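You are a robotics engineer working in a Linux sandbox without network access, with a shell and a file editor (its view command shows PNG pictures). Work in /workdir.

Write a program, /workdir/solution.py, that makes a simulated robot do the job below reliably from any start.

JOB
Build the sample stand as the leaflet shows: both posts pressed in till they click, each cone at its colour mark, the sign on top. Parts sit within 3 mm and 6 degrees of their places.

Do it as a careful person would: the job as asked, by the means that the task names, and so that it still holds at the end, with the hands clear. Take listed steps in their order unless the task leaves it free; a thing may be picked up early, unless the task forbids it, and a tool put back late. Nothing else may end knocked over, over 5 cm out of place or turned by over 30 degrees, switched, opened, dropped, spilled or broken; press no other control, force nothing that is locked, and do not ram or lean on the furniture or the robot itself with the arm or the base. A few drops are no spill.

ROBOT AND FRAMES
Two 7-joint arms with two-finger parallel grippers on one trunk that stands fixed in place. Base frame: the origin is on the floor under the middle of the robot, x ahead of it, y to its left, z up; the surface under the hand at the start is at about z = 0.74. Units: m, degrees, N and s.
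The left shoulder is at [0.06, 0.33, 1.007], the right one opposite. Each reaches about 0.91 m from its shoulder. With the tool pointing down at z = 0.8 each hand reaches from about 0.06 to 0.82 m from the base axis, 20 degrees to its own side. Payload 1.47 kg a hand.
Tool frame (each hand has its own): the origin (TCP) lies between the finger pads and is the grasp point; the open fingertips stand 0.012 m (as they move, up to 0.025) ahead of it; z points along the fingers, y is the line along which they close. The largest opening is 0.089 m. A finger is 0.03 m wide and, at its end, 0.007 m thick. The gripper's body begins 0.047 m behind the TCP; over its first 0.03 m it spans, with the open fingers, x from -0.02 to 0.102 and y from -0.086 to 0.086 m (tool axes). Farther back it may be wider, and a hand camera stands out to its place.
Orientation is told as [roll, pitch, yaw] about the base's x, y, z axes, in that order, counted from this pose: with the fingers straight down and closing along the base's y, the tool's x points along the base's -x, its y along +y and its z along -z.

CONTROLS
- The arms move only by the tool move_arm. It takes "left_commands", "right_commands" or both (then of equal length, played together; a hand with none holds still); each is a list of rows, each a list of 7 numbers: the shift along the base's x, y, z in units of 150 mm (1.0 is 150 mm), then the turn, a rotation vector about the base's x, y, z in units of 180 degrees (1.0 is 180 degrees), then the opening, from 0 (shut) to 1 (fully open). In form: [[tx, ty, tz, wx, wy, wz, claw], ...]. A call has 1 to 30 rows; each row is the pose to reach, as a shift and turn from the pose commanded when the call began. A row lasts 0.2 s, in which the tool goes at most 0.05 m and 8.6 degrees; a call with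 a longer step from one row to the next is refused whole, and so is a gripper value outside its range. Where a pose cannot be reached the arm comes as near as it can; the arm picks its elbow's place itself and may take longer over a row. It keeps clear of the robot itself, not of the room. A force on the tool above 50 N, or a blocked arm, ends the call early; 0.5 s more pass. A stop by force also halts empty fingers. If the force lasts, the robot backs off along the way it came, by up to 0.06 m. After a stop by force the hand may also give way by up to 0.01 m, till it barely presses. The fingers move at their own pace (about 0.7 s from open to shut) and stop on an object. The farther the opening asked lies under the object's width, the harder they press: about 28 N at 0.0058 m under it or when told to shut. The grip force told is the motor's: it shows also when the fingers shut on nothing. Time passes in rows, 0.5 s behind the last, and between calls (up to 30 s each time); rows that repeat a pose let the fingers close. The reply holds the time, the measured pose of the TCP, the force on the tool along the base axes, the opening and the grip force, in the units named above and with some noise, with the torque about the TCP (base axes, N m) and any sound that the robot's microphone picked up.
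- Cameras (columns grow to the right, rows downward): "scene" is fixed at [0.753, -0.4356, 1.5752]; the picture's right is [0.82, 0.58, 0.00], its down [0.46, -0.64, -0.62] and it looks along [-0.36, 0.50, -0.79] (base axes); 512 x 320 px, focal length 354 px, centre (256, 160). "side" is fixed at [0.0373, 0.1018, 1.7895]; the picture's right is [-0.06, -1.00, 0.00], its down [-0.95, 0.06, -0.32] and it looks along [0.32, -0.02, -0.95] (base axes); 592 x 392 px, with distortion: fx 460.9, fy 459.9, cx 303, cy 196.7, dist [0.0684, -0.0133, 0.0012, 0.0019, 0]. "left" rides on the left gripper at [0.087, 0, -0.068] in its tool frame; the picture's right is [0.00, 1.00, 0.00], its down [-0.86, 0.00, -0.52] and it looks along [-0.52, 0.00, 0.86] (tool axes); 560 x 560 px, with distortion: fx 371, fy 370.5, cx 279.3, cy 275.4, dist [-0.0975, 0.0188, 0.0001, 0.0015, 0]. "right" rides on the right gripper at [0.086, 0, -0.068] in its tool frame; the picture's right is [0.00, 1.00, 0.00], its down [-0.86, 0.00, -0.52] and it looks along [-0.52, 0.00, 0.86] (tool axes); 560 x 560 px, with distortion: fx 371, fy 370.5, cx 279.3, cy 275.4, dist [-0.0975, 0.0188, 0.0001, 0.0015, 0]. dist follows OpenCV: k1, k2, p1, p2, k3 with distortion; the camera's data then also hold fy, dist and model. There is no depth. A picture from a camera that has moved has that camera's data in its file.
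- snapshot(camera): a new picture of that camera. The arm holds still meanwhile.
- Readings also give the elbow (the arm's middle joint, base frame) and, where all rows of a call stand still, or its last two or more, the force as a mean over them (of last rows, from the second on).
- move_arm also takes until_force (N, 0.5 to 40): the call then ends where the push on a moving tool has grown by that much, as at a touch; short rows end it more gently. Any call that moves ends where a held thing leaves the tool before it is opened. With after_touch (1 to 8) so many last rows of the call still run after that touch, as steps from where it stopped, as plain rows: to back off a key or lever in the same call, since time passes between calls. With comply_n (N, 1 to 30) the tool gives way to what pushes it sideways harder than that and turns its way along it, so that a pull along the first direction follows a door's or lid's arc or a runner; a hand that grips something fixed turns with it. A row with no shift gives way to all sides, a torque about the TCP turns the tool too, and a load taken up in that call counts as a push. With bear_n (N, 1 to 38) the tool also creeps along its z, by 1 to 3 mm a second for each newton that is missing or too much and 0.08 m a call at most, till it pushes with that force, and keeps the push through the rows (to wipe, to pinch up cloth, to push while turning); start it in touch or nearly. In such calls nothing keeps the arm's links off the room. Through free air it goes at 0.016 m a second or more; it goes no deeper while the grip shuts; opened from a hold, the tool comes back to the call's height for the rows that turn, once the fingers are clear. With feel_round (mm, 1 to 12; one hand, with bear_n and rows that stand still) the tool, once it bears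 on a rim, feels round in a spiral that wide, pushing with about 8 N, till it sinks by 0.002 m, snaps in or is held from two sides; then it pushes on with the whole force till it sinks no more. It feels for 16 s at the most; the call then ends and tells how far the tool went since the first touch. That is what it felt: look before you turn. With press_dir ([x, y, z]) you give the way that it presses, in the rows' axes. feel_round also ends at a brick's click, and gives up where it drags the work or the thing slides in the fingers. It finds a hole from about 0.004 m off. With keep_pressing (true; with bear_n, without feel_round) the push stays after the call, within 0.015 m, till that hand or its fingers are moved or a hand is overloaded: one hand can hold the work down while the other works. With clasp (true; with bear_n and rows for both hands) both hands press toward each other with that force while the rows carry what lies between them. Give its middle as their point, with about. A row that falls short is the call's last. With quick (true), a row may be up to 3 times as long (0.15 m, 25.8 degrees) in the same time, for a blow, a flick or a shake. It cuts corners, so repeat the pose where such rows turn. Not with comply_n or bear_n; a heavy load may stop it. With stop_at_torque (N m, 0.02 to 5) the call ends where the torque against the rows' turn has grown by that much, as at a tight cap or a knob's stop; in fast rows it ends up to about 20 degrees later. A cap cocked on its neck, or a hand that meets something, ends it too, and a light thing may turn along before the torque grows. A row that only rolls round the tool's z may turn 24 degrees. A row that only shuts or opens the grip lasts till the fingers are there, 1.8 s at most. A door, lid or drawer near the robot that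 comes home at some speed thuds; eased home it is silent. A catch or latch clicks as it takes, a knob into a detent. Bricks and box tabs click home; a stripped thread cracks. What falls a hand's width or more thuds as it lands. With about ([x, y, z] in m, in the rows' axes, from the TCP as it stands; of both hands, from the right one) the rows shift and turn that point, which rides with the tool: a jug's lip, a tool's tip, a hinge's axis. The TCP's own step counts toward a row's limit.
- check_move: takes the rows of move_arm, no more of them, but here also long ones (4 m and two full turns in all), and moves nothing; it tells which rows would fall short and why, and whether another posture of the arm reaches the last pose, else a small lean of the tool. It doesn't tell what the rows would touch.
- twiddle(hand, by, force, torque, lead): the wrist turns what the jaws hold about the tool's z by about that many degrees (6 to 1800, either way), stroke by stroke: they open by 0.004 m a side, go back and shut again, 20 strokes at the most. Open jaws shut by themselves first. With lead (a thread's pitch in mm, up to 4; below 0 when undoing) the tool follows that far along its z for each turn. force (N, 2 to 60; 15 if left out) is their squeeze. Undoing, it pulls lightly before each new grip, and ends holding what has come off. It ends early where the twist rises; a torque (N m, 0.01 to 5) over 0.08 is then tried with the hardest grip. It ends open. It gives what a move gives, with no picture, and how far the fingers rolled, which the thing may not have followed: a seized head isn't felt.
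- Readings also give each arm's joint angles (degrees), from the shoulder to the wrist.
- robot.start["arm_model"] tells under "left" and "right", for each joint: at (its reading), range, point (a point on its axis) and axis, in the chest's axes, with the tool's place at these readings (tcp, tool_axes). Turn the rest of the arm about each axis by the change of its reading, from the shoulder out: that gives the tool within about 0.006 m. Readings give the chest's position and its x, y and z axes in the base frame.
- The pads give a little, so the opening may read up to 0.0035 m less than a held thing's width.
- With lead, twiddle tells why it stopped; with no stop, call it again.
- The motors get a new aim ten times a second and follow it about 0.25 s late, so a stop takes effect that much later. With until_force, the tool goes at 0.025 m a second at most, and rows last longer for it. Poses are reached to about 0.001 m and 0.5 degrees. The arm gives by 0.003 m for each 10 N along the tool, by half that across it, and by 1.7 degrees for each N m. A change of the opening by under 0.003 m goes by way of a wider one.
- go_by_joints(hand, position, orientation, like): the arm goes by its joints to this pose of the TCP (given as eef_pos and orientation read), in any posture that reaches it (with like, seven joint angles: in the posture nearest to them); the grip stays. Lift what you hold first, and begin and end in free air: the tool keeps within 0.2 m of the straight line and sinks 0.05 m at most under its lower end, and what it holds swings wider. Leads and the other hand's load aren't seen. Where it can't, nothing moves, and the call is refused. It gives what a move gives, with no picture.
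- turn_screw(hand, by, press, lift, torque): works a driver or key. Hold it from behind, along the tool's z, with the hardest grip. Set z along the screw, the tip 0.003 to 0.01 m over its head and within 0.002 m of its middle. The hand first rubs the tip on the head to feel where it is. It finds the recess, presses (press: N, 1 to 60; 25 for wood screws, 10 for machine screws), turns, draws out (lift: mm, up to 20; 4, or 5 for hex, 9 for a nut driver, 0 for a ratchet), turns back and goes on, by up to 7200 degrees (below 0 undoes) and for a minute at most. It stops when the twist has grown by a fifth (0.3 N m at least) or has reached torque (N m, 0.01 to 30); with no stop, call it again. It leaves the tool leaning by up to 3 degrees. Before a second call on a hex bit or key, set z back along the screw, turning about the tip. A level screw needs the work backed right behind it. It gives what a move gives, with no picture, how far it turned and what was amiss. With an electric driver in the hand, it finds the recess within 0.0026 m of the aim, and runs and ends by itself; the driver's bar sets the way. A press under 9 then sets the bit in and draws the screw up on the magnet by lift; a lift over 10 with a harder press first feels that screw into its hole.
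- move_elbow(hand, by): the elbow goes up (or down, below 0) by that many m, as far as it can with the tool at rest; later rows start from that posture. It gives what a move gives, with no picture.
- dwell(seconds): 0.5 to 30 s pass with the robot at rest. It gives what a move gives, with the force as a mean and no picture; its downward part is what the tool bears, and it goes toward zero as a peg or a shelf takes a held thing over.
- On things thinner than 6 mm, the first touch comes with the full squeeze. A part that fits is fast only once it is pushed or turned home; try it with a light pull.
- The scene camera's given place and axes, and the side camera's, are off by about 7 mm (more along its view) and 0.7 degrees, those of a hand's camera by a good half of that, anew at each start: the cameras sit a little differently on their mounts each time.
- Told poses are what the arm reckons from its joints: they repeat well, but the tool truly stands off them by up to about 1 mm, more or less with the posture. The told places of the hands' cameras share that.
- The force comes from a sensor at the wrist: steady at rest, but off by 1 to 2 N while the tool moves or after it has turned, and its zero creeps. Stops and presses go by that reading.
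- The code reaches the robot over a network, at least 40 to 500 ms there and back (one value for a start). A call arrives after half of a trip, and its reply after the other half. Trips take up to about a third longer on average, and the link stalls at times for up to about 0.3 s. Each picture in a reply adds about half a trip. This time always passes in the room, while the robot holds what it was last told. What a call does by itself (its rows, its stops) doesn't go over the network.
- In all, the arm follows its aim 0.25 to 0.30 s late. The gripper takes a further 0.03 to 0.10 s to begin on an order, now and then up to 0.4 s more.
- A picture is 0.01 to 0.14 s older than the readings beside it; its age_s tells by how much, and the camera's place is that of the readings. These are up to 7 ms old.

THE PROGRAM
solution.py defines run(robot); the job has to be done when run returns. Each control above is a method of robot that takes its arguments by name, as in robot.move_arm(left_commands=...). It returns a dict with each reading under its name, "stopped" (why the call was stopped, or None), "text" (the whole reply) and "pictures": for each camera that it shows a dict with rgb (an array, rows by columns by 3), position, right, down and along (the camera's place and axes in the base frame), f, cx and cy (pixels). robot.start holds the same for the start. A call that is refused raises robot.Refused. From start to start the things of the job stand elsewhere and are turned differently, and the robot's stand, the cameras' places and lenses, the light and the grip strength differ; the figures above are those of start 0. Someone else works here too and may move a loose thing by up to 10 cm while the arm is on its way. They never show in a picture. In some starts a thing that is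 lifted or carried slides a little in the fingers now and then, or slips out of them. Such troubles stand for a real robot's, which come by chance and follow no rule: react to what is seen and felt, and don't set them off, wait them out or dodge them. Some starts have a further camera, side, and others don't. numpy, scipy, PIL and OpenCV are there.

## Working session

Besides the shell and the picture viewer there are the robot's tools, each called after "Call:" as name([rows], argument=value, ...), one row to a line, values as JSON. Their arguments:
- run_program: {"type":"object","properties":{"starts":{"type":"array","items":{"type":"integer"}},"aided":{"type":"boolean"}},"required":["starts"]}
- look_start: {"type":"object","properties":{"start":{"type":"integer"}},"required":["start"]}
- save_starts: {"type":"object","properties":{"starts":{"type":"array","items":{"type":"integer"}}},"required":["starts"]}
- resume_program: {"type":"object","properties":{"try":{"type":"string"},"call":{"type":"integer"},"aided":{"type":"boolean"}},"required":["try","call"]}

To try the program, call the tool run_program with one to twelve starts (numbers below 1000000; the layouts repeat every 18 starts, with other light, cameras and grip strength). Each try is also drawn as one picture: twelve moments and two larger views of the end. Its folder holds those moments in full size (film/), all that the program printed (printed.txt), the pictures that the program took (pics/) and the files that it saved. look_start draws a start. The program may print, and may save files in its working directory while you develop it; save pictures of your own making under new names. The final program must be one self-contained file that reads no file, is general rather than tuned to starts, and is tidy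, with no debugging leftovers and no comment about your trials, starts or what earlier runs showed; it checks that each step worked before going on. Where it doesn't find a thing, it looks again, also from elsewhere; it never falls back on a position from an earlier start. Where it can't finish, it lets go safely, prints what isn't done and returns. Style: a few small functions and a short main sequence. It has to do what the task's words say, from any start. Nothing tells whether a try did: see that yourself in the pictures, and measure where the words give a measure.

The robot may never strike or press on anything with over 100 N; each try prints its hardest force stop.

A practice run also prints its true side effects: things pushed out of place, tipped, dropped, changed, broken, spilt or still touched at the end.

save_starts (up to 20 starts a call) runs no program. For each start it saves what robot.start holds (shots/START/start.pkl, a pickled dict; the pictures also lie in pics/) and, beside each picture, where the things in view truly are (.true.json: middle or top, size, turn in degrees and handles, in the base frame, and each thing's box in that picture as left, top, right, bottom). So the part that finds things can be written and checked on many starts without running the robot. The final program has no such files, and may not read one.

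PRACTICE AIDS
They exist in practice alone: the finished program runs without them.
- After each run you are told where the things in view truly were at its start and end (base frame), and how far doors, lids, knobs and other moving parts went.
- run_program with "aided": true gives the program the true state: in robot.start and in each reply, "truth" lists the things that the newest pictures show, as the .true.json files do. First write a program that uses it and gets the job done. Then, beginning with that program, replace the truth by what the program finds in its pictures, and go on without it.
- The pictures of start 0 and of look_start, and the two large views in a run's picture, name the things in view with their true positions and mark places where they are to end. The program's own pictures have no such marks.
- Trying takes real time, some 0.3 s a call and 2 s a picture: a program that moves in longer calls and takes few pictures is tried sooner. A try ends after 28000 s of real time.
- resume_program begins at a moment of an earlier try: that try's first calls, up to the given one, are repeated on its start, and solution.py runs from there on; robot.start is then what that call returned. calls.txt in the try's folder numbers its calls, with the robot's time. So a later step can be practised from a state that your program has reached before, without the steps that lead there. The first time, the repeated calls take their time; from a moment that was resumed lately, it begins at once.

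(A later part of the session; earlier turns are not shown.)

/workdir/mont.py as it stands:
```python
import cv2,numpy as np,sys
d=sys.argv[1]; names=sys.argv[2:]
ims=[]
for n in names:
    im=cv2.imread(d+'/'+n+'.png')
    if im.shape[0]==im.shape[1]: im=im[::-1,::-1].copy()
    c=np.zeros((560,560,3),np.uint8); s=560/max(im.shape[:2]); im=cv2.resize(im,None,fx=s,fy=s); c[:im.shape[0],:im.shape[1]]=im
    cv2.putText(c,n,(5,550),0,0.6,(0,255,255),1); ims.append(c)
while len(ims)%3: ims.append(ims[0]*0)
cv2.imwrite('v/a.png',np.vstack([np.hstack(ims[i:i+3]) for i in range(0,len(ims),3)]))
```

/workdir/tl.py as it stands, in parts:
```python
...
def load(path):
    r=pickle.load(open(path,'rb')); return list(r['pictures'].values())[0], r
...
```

View /workdir/v/a.png

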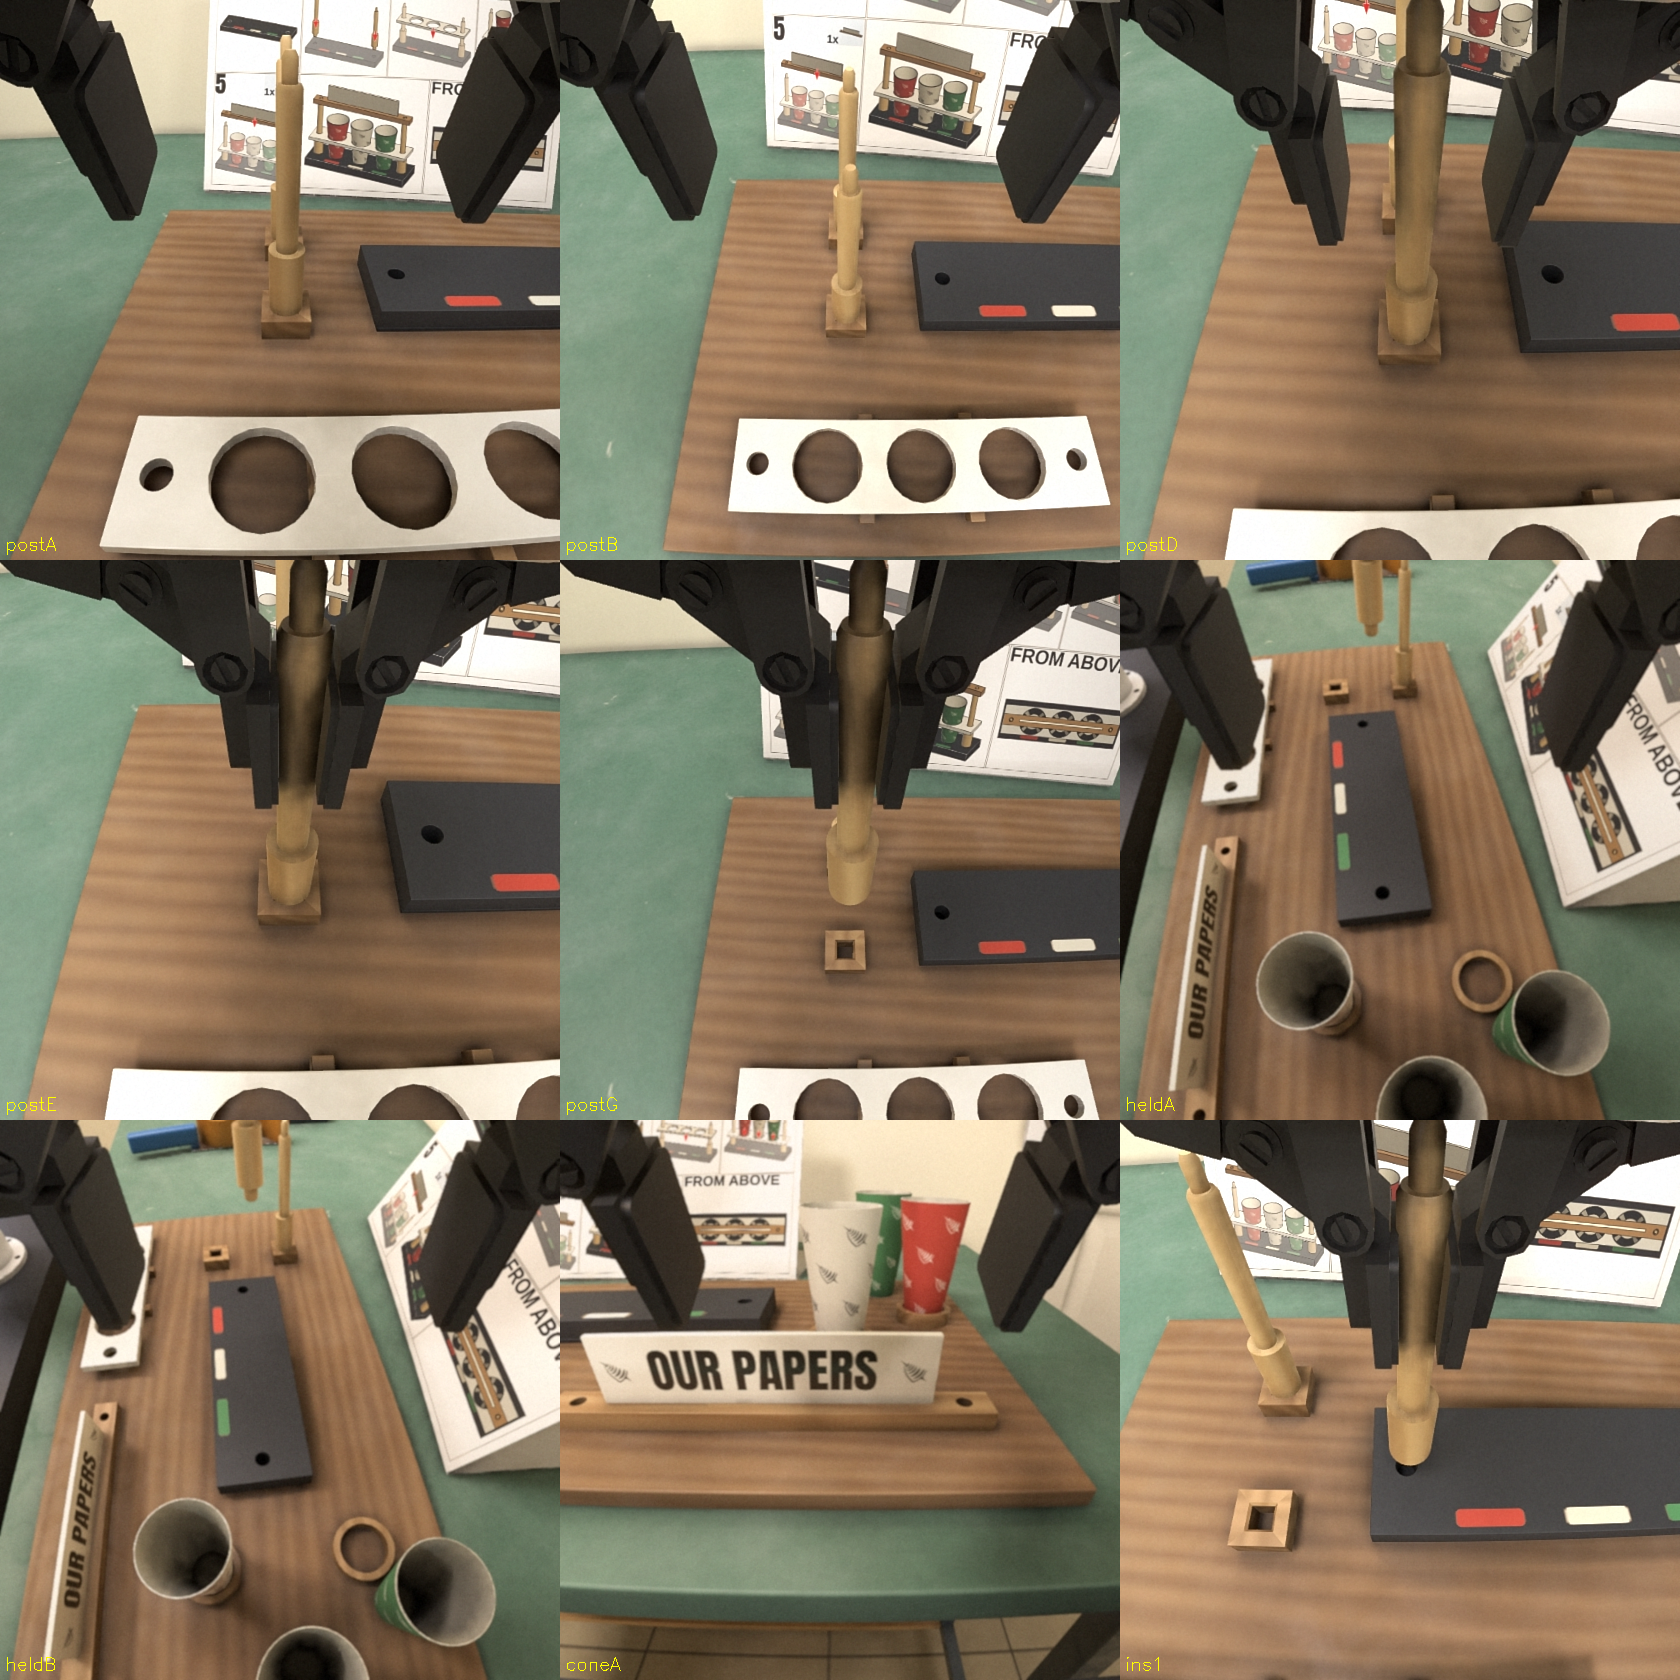

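```bash
cd /workdir; python3 mont.py shots 3/pics/000_right 9/pics/000_right 14/pics/000_right 16/pics/000_right 17/pics/000_right 12/pics/000_right 3/pics/000_side 16/pics/000_side 8/pics/000_right; python3 - <<'E'
import pickle
for s in range(18):
    d=pickle.load(open(f'/workdir/shots/{s}/start.pkl','rb'))
    p=d['pictures']['right']; q=d['pictures']['left']
    print(s,p['rgb'].shape,p['f'],p['cx'],p['cy'],p['dist'],q['f'],(p['position']-d['right_eef_pos']).round(4),d['left_joint angles'],d['right_joint angles'])
E
```

```text
0 (560, 560, 3) 371.0 279.3 275.4 [-0.0975  0.0188  0.0001  0.0015  0.    ] 371.0 [-0.0856 -0.0005  0.0676] [-92.5, -19.7, 71.7, 112.1, 19.3, 75.2, 153.1] [29.2, -0.9, 3.9, 104.7, 0.1, 76.2, -146.9]
1 (560, 560, 3) 371.0 279.3 275.4 [-0.0975  0.0188  0.0001  0.0015  0.    ] 371.0 [-0.0854 -0.0006  0.0676] [50.4, -16.6, -12.2, 114.4, -3.5, 81.9, -140.7] [79.8, -33.2, -46.7, 122.2, -23.7, 82.5, -138.6]
2 (560, 560, 3) 371.0 279.3 275.4 [-0.0975  0.0188  0.0001  0.0015  0.    ] 371.0 [-0.0876 -0.0009  0.0678] [66.7, -25.2, -51.0, 125.4, -20.3, 72.2, -155.0] [23.7, 1.5, 6.4, 101.8, -0.2, 76.7, -149.9]
3 (560, 560, 3) 371.0 279.3 275.4 [-0.0975  0.0188  0.0001  0.0015  0.    ] 371.0 [-0.0876 -0.0004  0.0679] [75.5, -45.0, -40.1, 120.6, -27.3, 96.0, -138.5] [37.6, -11.6, 1.3, 113.0, 0.2, 78.5, -141.2]
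4 (560, 560, 3) 371.0 279.3 275.4 [-0.0975  0.0188  0.0001  0.0015  0.    ] 371.0 [-0.0876 -0.0006  0.0677] [34.5, -29.2, -16.1, 124.4, -7.9, 83.9, -158.7] [83.4, -17.7, -50.2, 116.5, -13.9, 75.5, -141.9]
5 (560, 560, 3) 371.0 279.3 275.4 [-0.0975  0.0188  0.0001  0.0015  0.    ] 371.0 [-0.0858 -0.0005  0.0675] [49.6, -15.3, -11.0, 110.2, -2.9, 84.9, -140.7] [115.5, -42.5, -87.4, 95.8, -42.5, 87.4, -148.6]
6 (560, 560, 3) 371.0 279.3 275.4 [-0.0975  0.0188  0.0001  0.0015  0.    ] 371.0 [-0.0856 -0.0004  0.0677] [79.2, -25.1, -60.3, 123.3, -22.8, 71.3, -150.8] [82.5, -24.5, -49.5, 120.0, -19.0, 77.2, -140.2]
7 (560, 560, 3) 371.0 279.3 275.4 [-0.0975  0.0188  0.0001  0.0015  0.    ] 371.0 [-0.0876 -0.0001  0.0676] [37.6, -21.8, -15.6, 122.8, -5.9, 78.4, -155.7] [82.9, -22.1, -51.4, 123.5, -18.1, 71.7, -140.4]
8 (560, 560, 3) 371.0 279.3 275.4 [-0.0975  0.0188  0.0001  0.0015  0.    ] 371.0 [-0.0876 -0.0003  0.0676] [49.6, -15.3, -10.9, 110.7, -2.9, 84.3, -140.6] [-52.4, 42.4, 82.5, 91.0, -42.2, 84.1, -147.2]
9 (560, 560, 3) 371.0 279.3 275.4 [-0.0975  0.0188  0.0001  0.0015  0.    ] 371.0 [-0.086  -0.0005  0.0678] [39.9, -12.3, -1.3, 109.5, -0.3, 82.8, -141.4] [58.8, -42.3, -39.5, 125.8, -25.4, 89.3, -152.3]
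10 (560, 560, 3) 371.0 279.3 275.4 [-0.0975  0.0188  0.0001  0.0015  0.    ] 371.0 [-0.0856  0.0005  0.0677] [43.2, -16.8, -6.2, 112.1, -1.8, 84.5, -142.6] [88.0, -47.8, -52.7, 120.3, -36.1, 92.8, -135.5]
11 (560, 560, 3) 371.0 279.3 275.4 [-0.0975  0.0188  0.0001  0.0015  0.    ] 371.0 [-0.0869 -0.0012  0.0672] [38.1, -15.3, -1.3, 117.2, -0.3, 78.0, -142.9] [78.3, -35.1, -47.6, 127.8, -25.7, 78.7, -138.2]
12 (560, 560, 3) 371.0 279.3 275.4 [-0.0975  0.0188  0.0001  0.0015  0.    ] 371.0 [-0.0877  0.0007  0.0676] [40.0, -12.7, -1.4, 113.0, -0.4, 79.8, -141.4] [69.2, -35.9, -52.6, 128.8, -28.8, 76.7, -150.4]
13 (560, 560, 3) 371.0 279.3 275.4 [-0.0975  0.0188  0.0001  0.0015  0.    ] 371.0 [-0.0875 -0.0001  0.0677] [38.8, -16.0, -2.4, 112.2, -0.6, 83.8, -143.3] [84.0, -43.7, -47.7, 114.8, -31.0, 96.8, -138.5]
14 (560, 560, 3) 371.0 279.3 275.4 [-0.0975  0.0188  0.0001  0.0015  0.    ] 371.0 [-0.0871  0.0005  0.0676] [36.4, -24.3, -15.5, 121.3, -6.4, 82.2, -157.0] [82.5, -24.3, -49.5, 119.6, -18.7, 77.4, -140.1]
15 (560, 560, 3) 371.0 279.3 275.4 [-0.0975  0.0188  0.0001  0.0015  0.    ] 371.0 [-0.0865 -0.0009  0.0673] [36.9, -22.6, -15.3, 120.1, -5.8, 81.9, -156.2] [83.1, -26.8, -48.1, 115.2, -19.8, 83.9, -139.5]
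16 (560, 560, 3) 371.0 279.3 275.4 [-0.0975  0.0188  0.0001  0.0015  0.    ] 371.0 [-0.0863 -0.0013  0.0676] [38.5, -18.5, -15.4, 126.3, -5.1, 71.6, -154.6] [85.3, -23.3, -50.5, 115.4, -18.2, 80.4, -139.7]
17 (560, 560, 3) 371.0 279.3 275.4 [-0.0975  0.0188  0.0001  0.0015  0.    ] 371.0 [-0.0878 -0.0001  0.0676] [88.3, -30.2, -64.2, 120.0, -28.0, 75.9, -145.2] [86.8, -19.4, -51.7, 112.3, -15.3, 80.2, -140.5]
```

View /workdir/v/a.png

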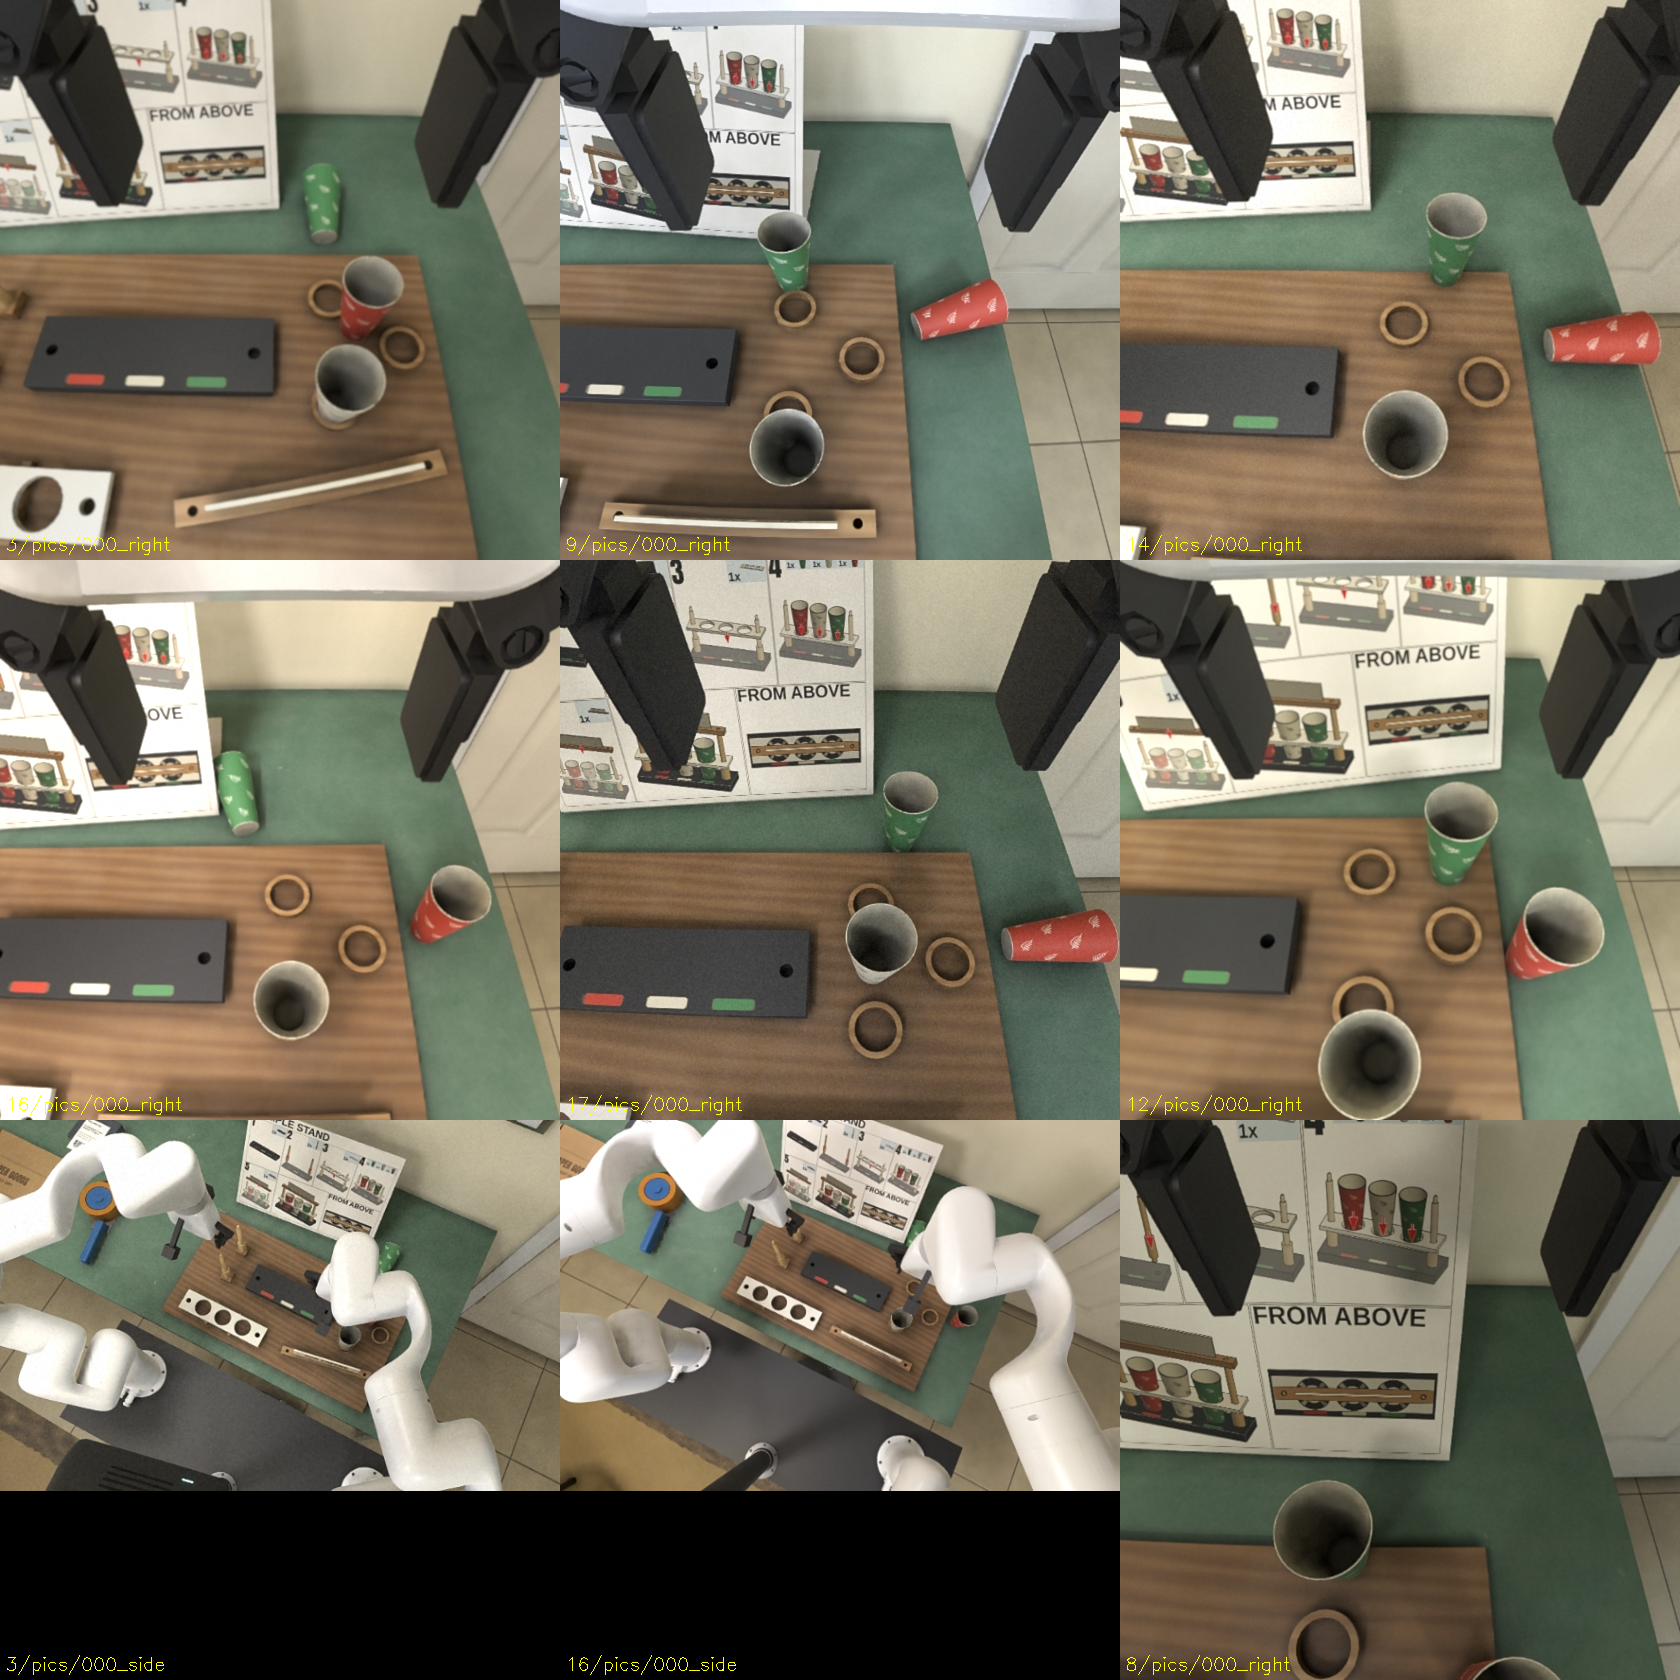

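```bash
cd /workdir; cat > lib0.py <<'E'
import numpy as np, cv2, pickle, json
from scipy.spatial.transform import Rotation as Rot
R0=np.diag([-1.,1,-1])
def ori(r=0,p=0,y=0): return Rot.from_euler('xyz',[r,p,y],degrees=True).as_matrix()@R0
class Bot:
    def __init__(s,robot):
        s.r=robot; s.last=robot.start; s.grip={h:min(1,robot.start[h+'_opening']/0.0888) for h in('left','right')}; s.n=0
    def pose(s,h): return np.array(s.last[h+'_eef_pos']),ori(*s.last[h+'_orientation'])
    def go(s,h,p=None,R=None,g=None,step=0.04,hold=2,say='',**kw):
        p0,Ra=s.pose(h)
        if p is None and R is None: d=np.zeros(3); w=np.zeros(3); p=p0; R=Ra
        else:
            p=p0 if p is None else np.array(p,float); R=Ra if R is None else R
            d=p-p0; w=Rot.from_matrix(R@Ra.T).as_rotvec()
        if g is not None: s.grip[h]=g
        n=int(max(1,np.ceil(np.linalg.norm(d)/step),np.ceil(np.degrees(np.linalg.norm(w))/8)))
        if n+hold>30:
            s.go(h,p0+d/2,Rot.from_rotvec(w/2).as_matrix()@Ra,step=step,**kw); return s.go(h,p,R,step=step,hold=hold,**kw)
        rows=[[*(d*min(i,n)/n/0.15),*(w*min(i,n)/n/np.pi),s.grip[h]] for i in range(1,n+1+hold)]
        s.last=r=s.r.move_arm(**{h+'_commands':[[float(x) for x in r] for r in rows]},**kw)
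        p1,R1=s.pose(h)
        extra=[l for l in r['text'].split('\n') if not l.startswith(('left','right','chest','clock'))]
        print(f"{r['clock']:.1f} {h} {say} to",p.round(4),'err mm',((p1-p)*1e3).round(1),'deg',np.degrees(Rot.from_matrix(R1@R.T).as_rotvec()).round(1),'F',r[h+'_wrist_force'],'T',r[h+'_ft_torque'],'w',r[h+'_opening'],r[h+'_finger_force'],extra)
        return s.last
    def fine(s,h,p,R,n=2,**kw):
        for i in range(n): s.go(h,p,R,**kw)
    def snap(s,c,name):
        r=s.r.snapshot(camera=c); r=dict(r); r["readings"]=dict(s.last)
        pickle.dump(dict(r),open(name+'.pkl','wb')); cv2.imwrite(name+'.png',r['pictures'][c]['rgb'][...,::-1]); return r['pictures'][c]
E
cat lib0.py > solution.py; cat >> solution.py <<'E'
def run(robot):
    b=Bot(robot); L='left'; Rr='right'
    b.go(Rr,[0.40,-0.35,1.1])
    for src,dst in (([0.495,0.26],[0.435,-0.038]),([0.405,0.26],[0.435,0.178])):
        b.go(L,[*src,0.98],ori(),g=0.5)
        b.fine(L,[*src,0.885],ori(),n=3)
        b.go(L,g=0,hold=0)
        b.go(L,[*src,0.98],ori())
        b.go(L,[*dst,0.98],ori())
        b.fine(L,[*dst,0.91],ori(),n=3)
        b.go(L,[*dst,0.88],ori(),step=0.002,until_force=3,hold=0)
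        b.go(L,[*dst,0.88],ori(),step=0.002,until_force=10,hold=0)
        b.go(L,g=0.5,hold=0)
        b.go(L,[*dst,0.98],ori())
    b.go(L,[0.37,0.07,1.02],ori(),g=1); b.snap(L,'posts0')
    Y=ori(0,0,90)
    b.go(L,[0.435,0.082,1.02],Y); b.snap(L,'posts90')
    b.go(L,[0.29,0.222,1.0],Y); b.snap(L,'pl0')
    b.go(L,[0.29,0.222,0.86],Y); b.snap(L,'pl1')
    b.fine(L,[0.29,0.222,0.778],Y,n=3); b.snap(L,'pl2')
    b.go(L,g=0,hold=0); b.snap(L,'pl3')
    b.go(L,[0.29,0.222,0.96],Y); b.snap(L,'pl4')
    b.fine(L,[0.435,0.082,0.95],Y,n=3); b.snap(L,'pl5')
    b.go(L,[0.435,0.082,0.90],Y,step=0.003,until_force=4,hold=0); b.snap(L,'pl6')
    b.go(L,[0.435,0.082,0.81],Y,step=0.005,until_force=4,hold=0); b.snap(L,'pl7')
    b.go(L,g=0.85,hold=0)
    b.go(L,[0.435,0.082,1.0],Y); b.snap(L,'pl8')
    b.go(L,[0.35,0.4,1.1],ori())
    Y=ori(0,0,-90)
    for nm,src,dst,Yd in (('cream',[0.385,-0.12],[0.435,0.07],ori(0,0,-60)),('green',[0.522,-0.162],[0.435,0.008],Y),('red',[0.445,-0.195],[0.435,0.132],ori(0,0,70))):
        Ys=ori(0,0,-45)
        b.go(Rr,[*src,1.0],Ys,g=0.85); b.snap(Rr,nm+'0')
        b.fine(Rr,[*src,0.847],Ys); b.snap(Rr,nm+'1')
        b.go(Rr,g=0.0,hold=0)
        b.go(Rr,[*src,1.04],Ys); b.snap(Rr,nm+'2')
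        b.go(Rr,[*dst,1.04],Yd)
        b.fine(Rr,[*dst,0.93],Yd); b.snap(Rr,nm+'3')
        b.go(Rr,[*dst,0.86],Yd,step=0.005,until_force=2,hold=0); b.snap(Rr,nm+'4')
        b.go(Rr,g=0.8,hold=0)
        b.go(Rr,[*dst,1.0],Yd); b.snap(Rr,nm+'5')
    b.go(Rr,[0.29,-0.08,1.0],Y,g=0.5); b.snap(Rr,'s0')
    b.go(Rr,[0.29,-0.08,0.87],Y); b.snap(Rr,'s1')
    b.fine(Rr,[0.29,-0.08,0.795],Y); b.snap(Rr,'s2')
    b.go(Rr,g=0.0,hold=0)
    b.go(Rr,[0.29,-0.08,1.0],Y); b.snap(Rr,'s3')
    b.fine(Rr,[0.435,0.07,0.975],Y,n=3); b.snap(Rr,'s4')
    b.go(Rr,[0.435,0.07,0.94],Y,step=0.002,until_force=4,hold=0); b.snap(Rr,'s5')
    b.go(Rr,g=0.5,hold=0)
    b.go(Rr,[0.435,0.07,1.06],Y); b.snap(Rr,'s6')
    b.go(Rr,[0.30,0.0,1.06],ori())
    b.go(Rr,[0.30,0.07,0.92],ori(0,-25,0),g=1); b.snap(Rr,'end')
E
```

```text
(no output)
```

Call:
run_program(starts=[4], aided=true)

```text
start 4: the program ran to its end; ended at 191 s after 130 calls; force stops 0; side effects: none; picture: runs/005_start4/film.png
truly, at the start (base frame, m): white hole plate middle [0.29, 0.21, 0.768], turned -90.0 degrees; red sample cone middle [0.445, -0.195, 0.802], turned -90.0 degrees; cream sample cone middle [0.385, -0.12, 0.802], turned -90.0 degrees; green sample cone middle [0.522, -0.162, 0.802], turned 94.0 degrees; header sign middle [0.29, -0.08, 0.778], turned -90.0 degrees; wooden post middle [0.405, 0.26, 0.835], turned -90.0 degrees; wooden post middle [0.495, 0.26, 0.835], turned -90.0 degrees; slate stand base middle [0.435, 0.07, 0.762], turned -90.0 degrees; sample kit board middle [0.405, 0.07, 0.754], turned -90.0 degrees; stand leaflet middle [0.717, 0.137, 0.873], turned -95.0 degrees
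truly, at the end (base frame, m): white hole plate middle [0.435, 0.069, 0.821], turned -90.0 degrees; red sample cone middle [0.434, 0.13, 0.822], turned 26.0 degrees; cream sample cone middle [0.435, 0.071, 0.822], turned -105.0 degrees; green sample cone middle [0.435, 0.007, 0.822], turned 49.0 degrees; header sign middle [0.435, 0.07, 0.933], turned -90.0 degrees; wooden post middle [0.435, 0.178, 0.84], turned -90.0 degrees; wooden post middle [0.435, -0.038, 0.84], turned -90.0 degrees; sample kit board middle [0.405, 0.07, 0.754], turned -90.0 degrees; slate stand base middle [0.435, 0.07, 0.762], turned -90.0 degrees; stand leaflet middle [0.717, 0.137, 0.873], turned -95.0 degrees; blue tape gun middle [0.399, 0.679, 0.769], turned 10.0 degrees
force on the tool changed by as much as was asked; the commanded pose now lies on the row's line, as far along as the tool got"]
156.5 right  to [0.4354 0.1324 0.867 ] err mm [ 0.2 -0.2 -0.2] deg [-0.1  0.   0. ] F [0.0, 0.3, -0.1] T [-0.04, 0.02, 0.0] w 0.0713 0.0 []
158.3 right  to [0.435 0.132 1.   ] err mm [-0.7 -0.5 -0.1] deg [ 0.   0.  -0.1] F [0.1, -0.1, 0.3] T [0.01, 0.01, 0.0] w 0.0713 0.1 []
163.7 right  to [ 0.29 -0.08  1.  ] err mm [ 0.9 -0.1  0.3] deg [-0.1 -0.1  0.1] F [-0.1, 0.4, -1.1] T [-0.05, -0.02, 0.01] w 0.0446 0.1 []
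165.8 right  to [ 0.29 -0.08  0.87] err mm [ 0.   0.6 -0.3] deg [ 0.1  0.3 -0.3] F [0.0, 0.4, -0.8] T [-0.05, -0.01, 0.01] w 0.0446 0.0 []
167.4 right  to [ 0.29  -0.08   0.795] err mm [-0.4 -0.5 -0.2] deg [ 0.1 -0.3  0.2] F [-0.2, 0.3, -0.9] T [-0.04, -0.03, 0.0] w 0.0446 0.1 []
168.7 right  to [ 0.29  -0.08   0.795] err mm [ 0.2  0.9 -0.2] deg [-0.1  0.1  0.2] F [-0.2, 0.0, -1.4] T [-0.01, -0.03, 0.01] w 0.0446 0.0 []
170.2 right  to [ 0.2902 -0.0791  0.7948] err mm [-0.2 -0.2  0. ] deg [0. 0. 0.] F [-0.2, 0.4, -1.4] T [-0.05, -0.04, 0.0] w 0.004 25.4 []
172.5 right  to [ 0.29 -0.08  1.  ] err mm [ 0.  -0.8  0.3] deg [ 0.   0.2 -0.2] F [-0.3, 0.2, -1.8] T [-0.02, -0.05, 0.01] w 0.004 26.0 []
175.0 right  to [0.435 0.07  0.975] err mm [0.1 0.6 0.2] deg [ 0.1 -0.1 -0.1] F [-0.5, 0.6, -1.6] T [-0.08, -0.07, 0.0] w 0.004 25.0 []
176.3 right  to [0.435 0.07  0.975] err mm [-0.7 -0.1 -0.1] deg [ 0.1 -0.1 -0.2] F [-0.2, 0.3, -1.6] T [-0.04, -0.03, 0.01] w 0.004 25.8 []
177.5 right  to [0.435 0.07  0.975] err mm [ 0.8 -0.3 -0.2] deg [ 0.1 -0.1  0.3] F [-0.1, -0.2, -1.5] T [0.03, -0.02, 0.02] w 0.004 25.9 []
181.6 right  to [0.435 0.07  0.94 ] err mm [0.3 0.5 9.8] deg [-0.1  0.1  0.1] F [-0.1, 0.1, 0.2] T [0.06, -0.01, -0.01] w 0.004 25.7 ["stopped in row 16 (right hand): the force on the tool changed by as much as was asked; the commanded pose now lies on the row's line, as far along as the tool got"]
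183.1 right  to [0.4353 0.0705 0.9498] err mm [0. 0. 0.] deg [0. 0. 0.] F [0.3, 0.0, -0.4] T [0.01, 0.05, -0.01] w 0.0439 0.1 []
184.7 right  to [0.435 0.07  1.06 ] err mm [-0.6 -1.1  0.3] deg [-0.1  0.1 -0. ] F [0.2, 0.4, -0.3] T [-0.07, 0.02, 0.0] w 0.0439 0.0 []
188.4 right  to [0.3  0.   1.06] err mm [ 0.6  0.5 -0.3] deg [ 0.   0.2 -0.1] F [0.4, 0.5, 0.7] T [-0.08, 0.07, -0.01] w 0.0439 0.1 []
190.3 right  to [0.3  0.07 0.92] err mm [-0.5 -0.2 -0.8] deg [-0.1 -0.3  0.3] F [0.6, 0.1, 0.6] T [-0.01, 0.12, -0.01] w 0.0888 0.0 []
```

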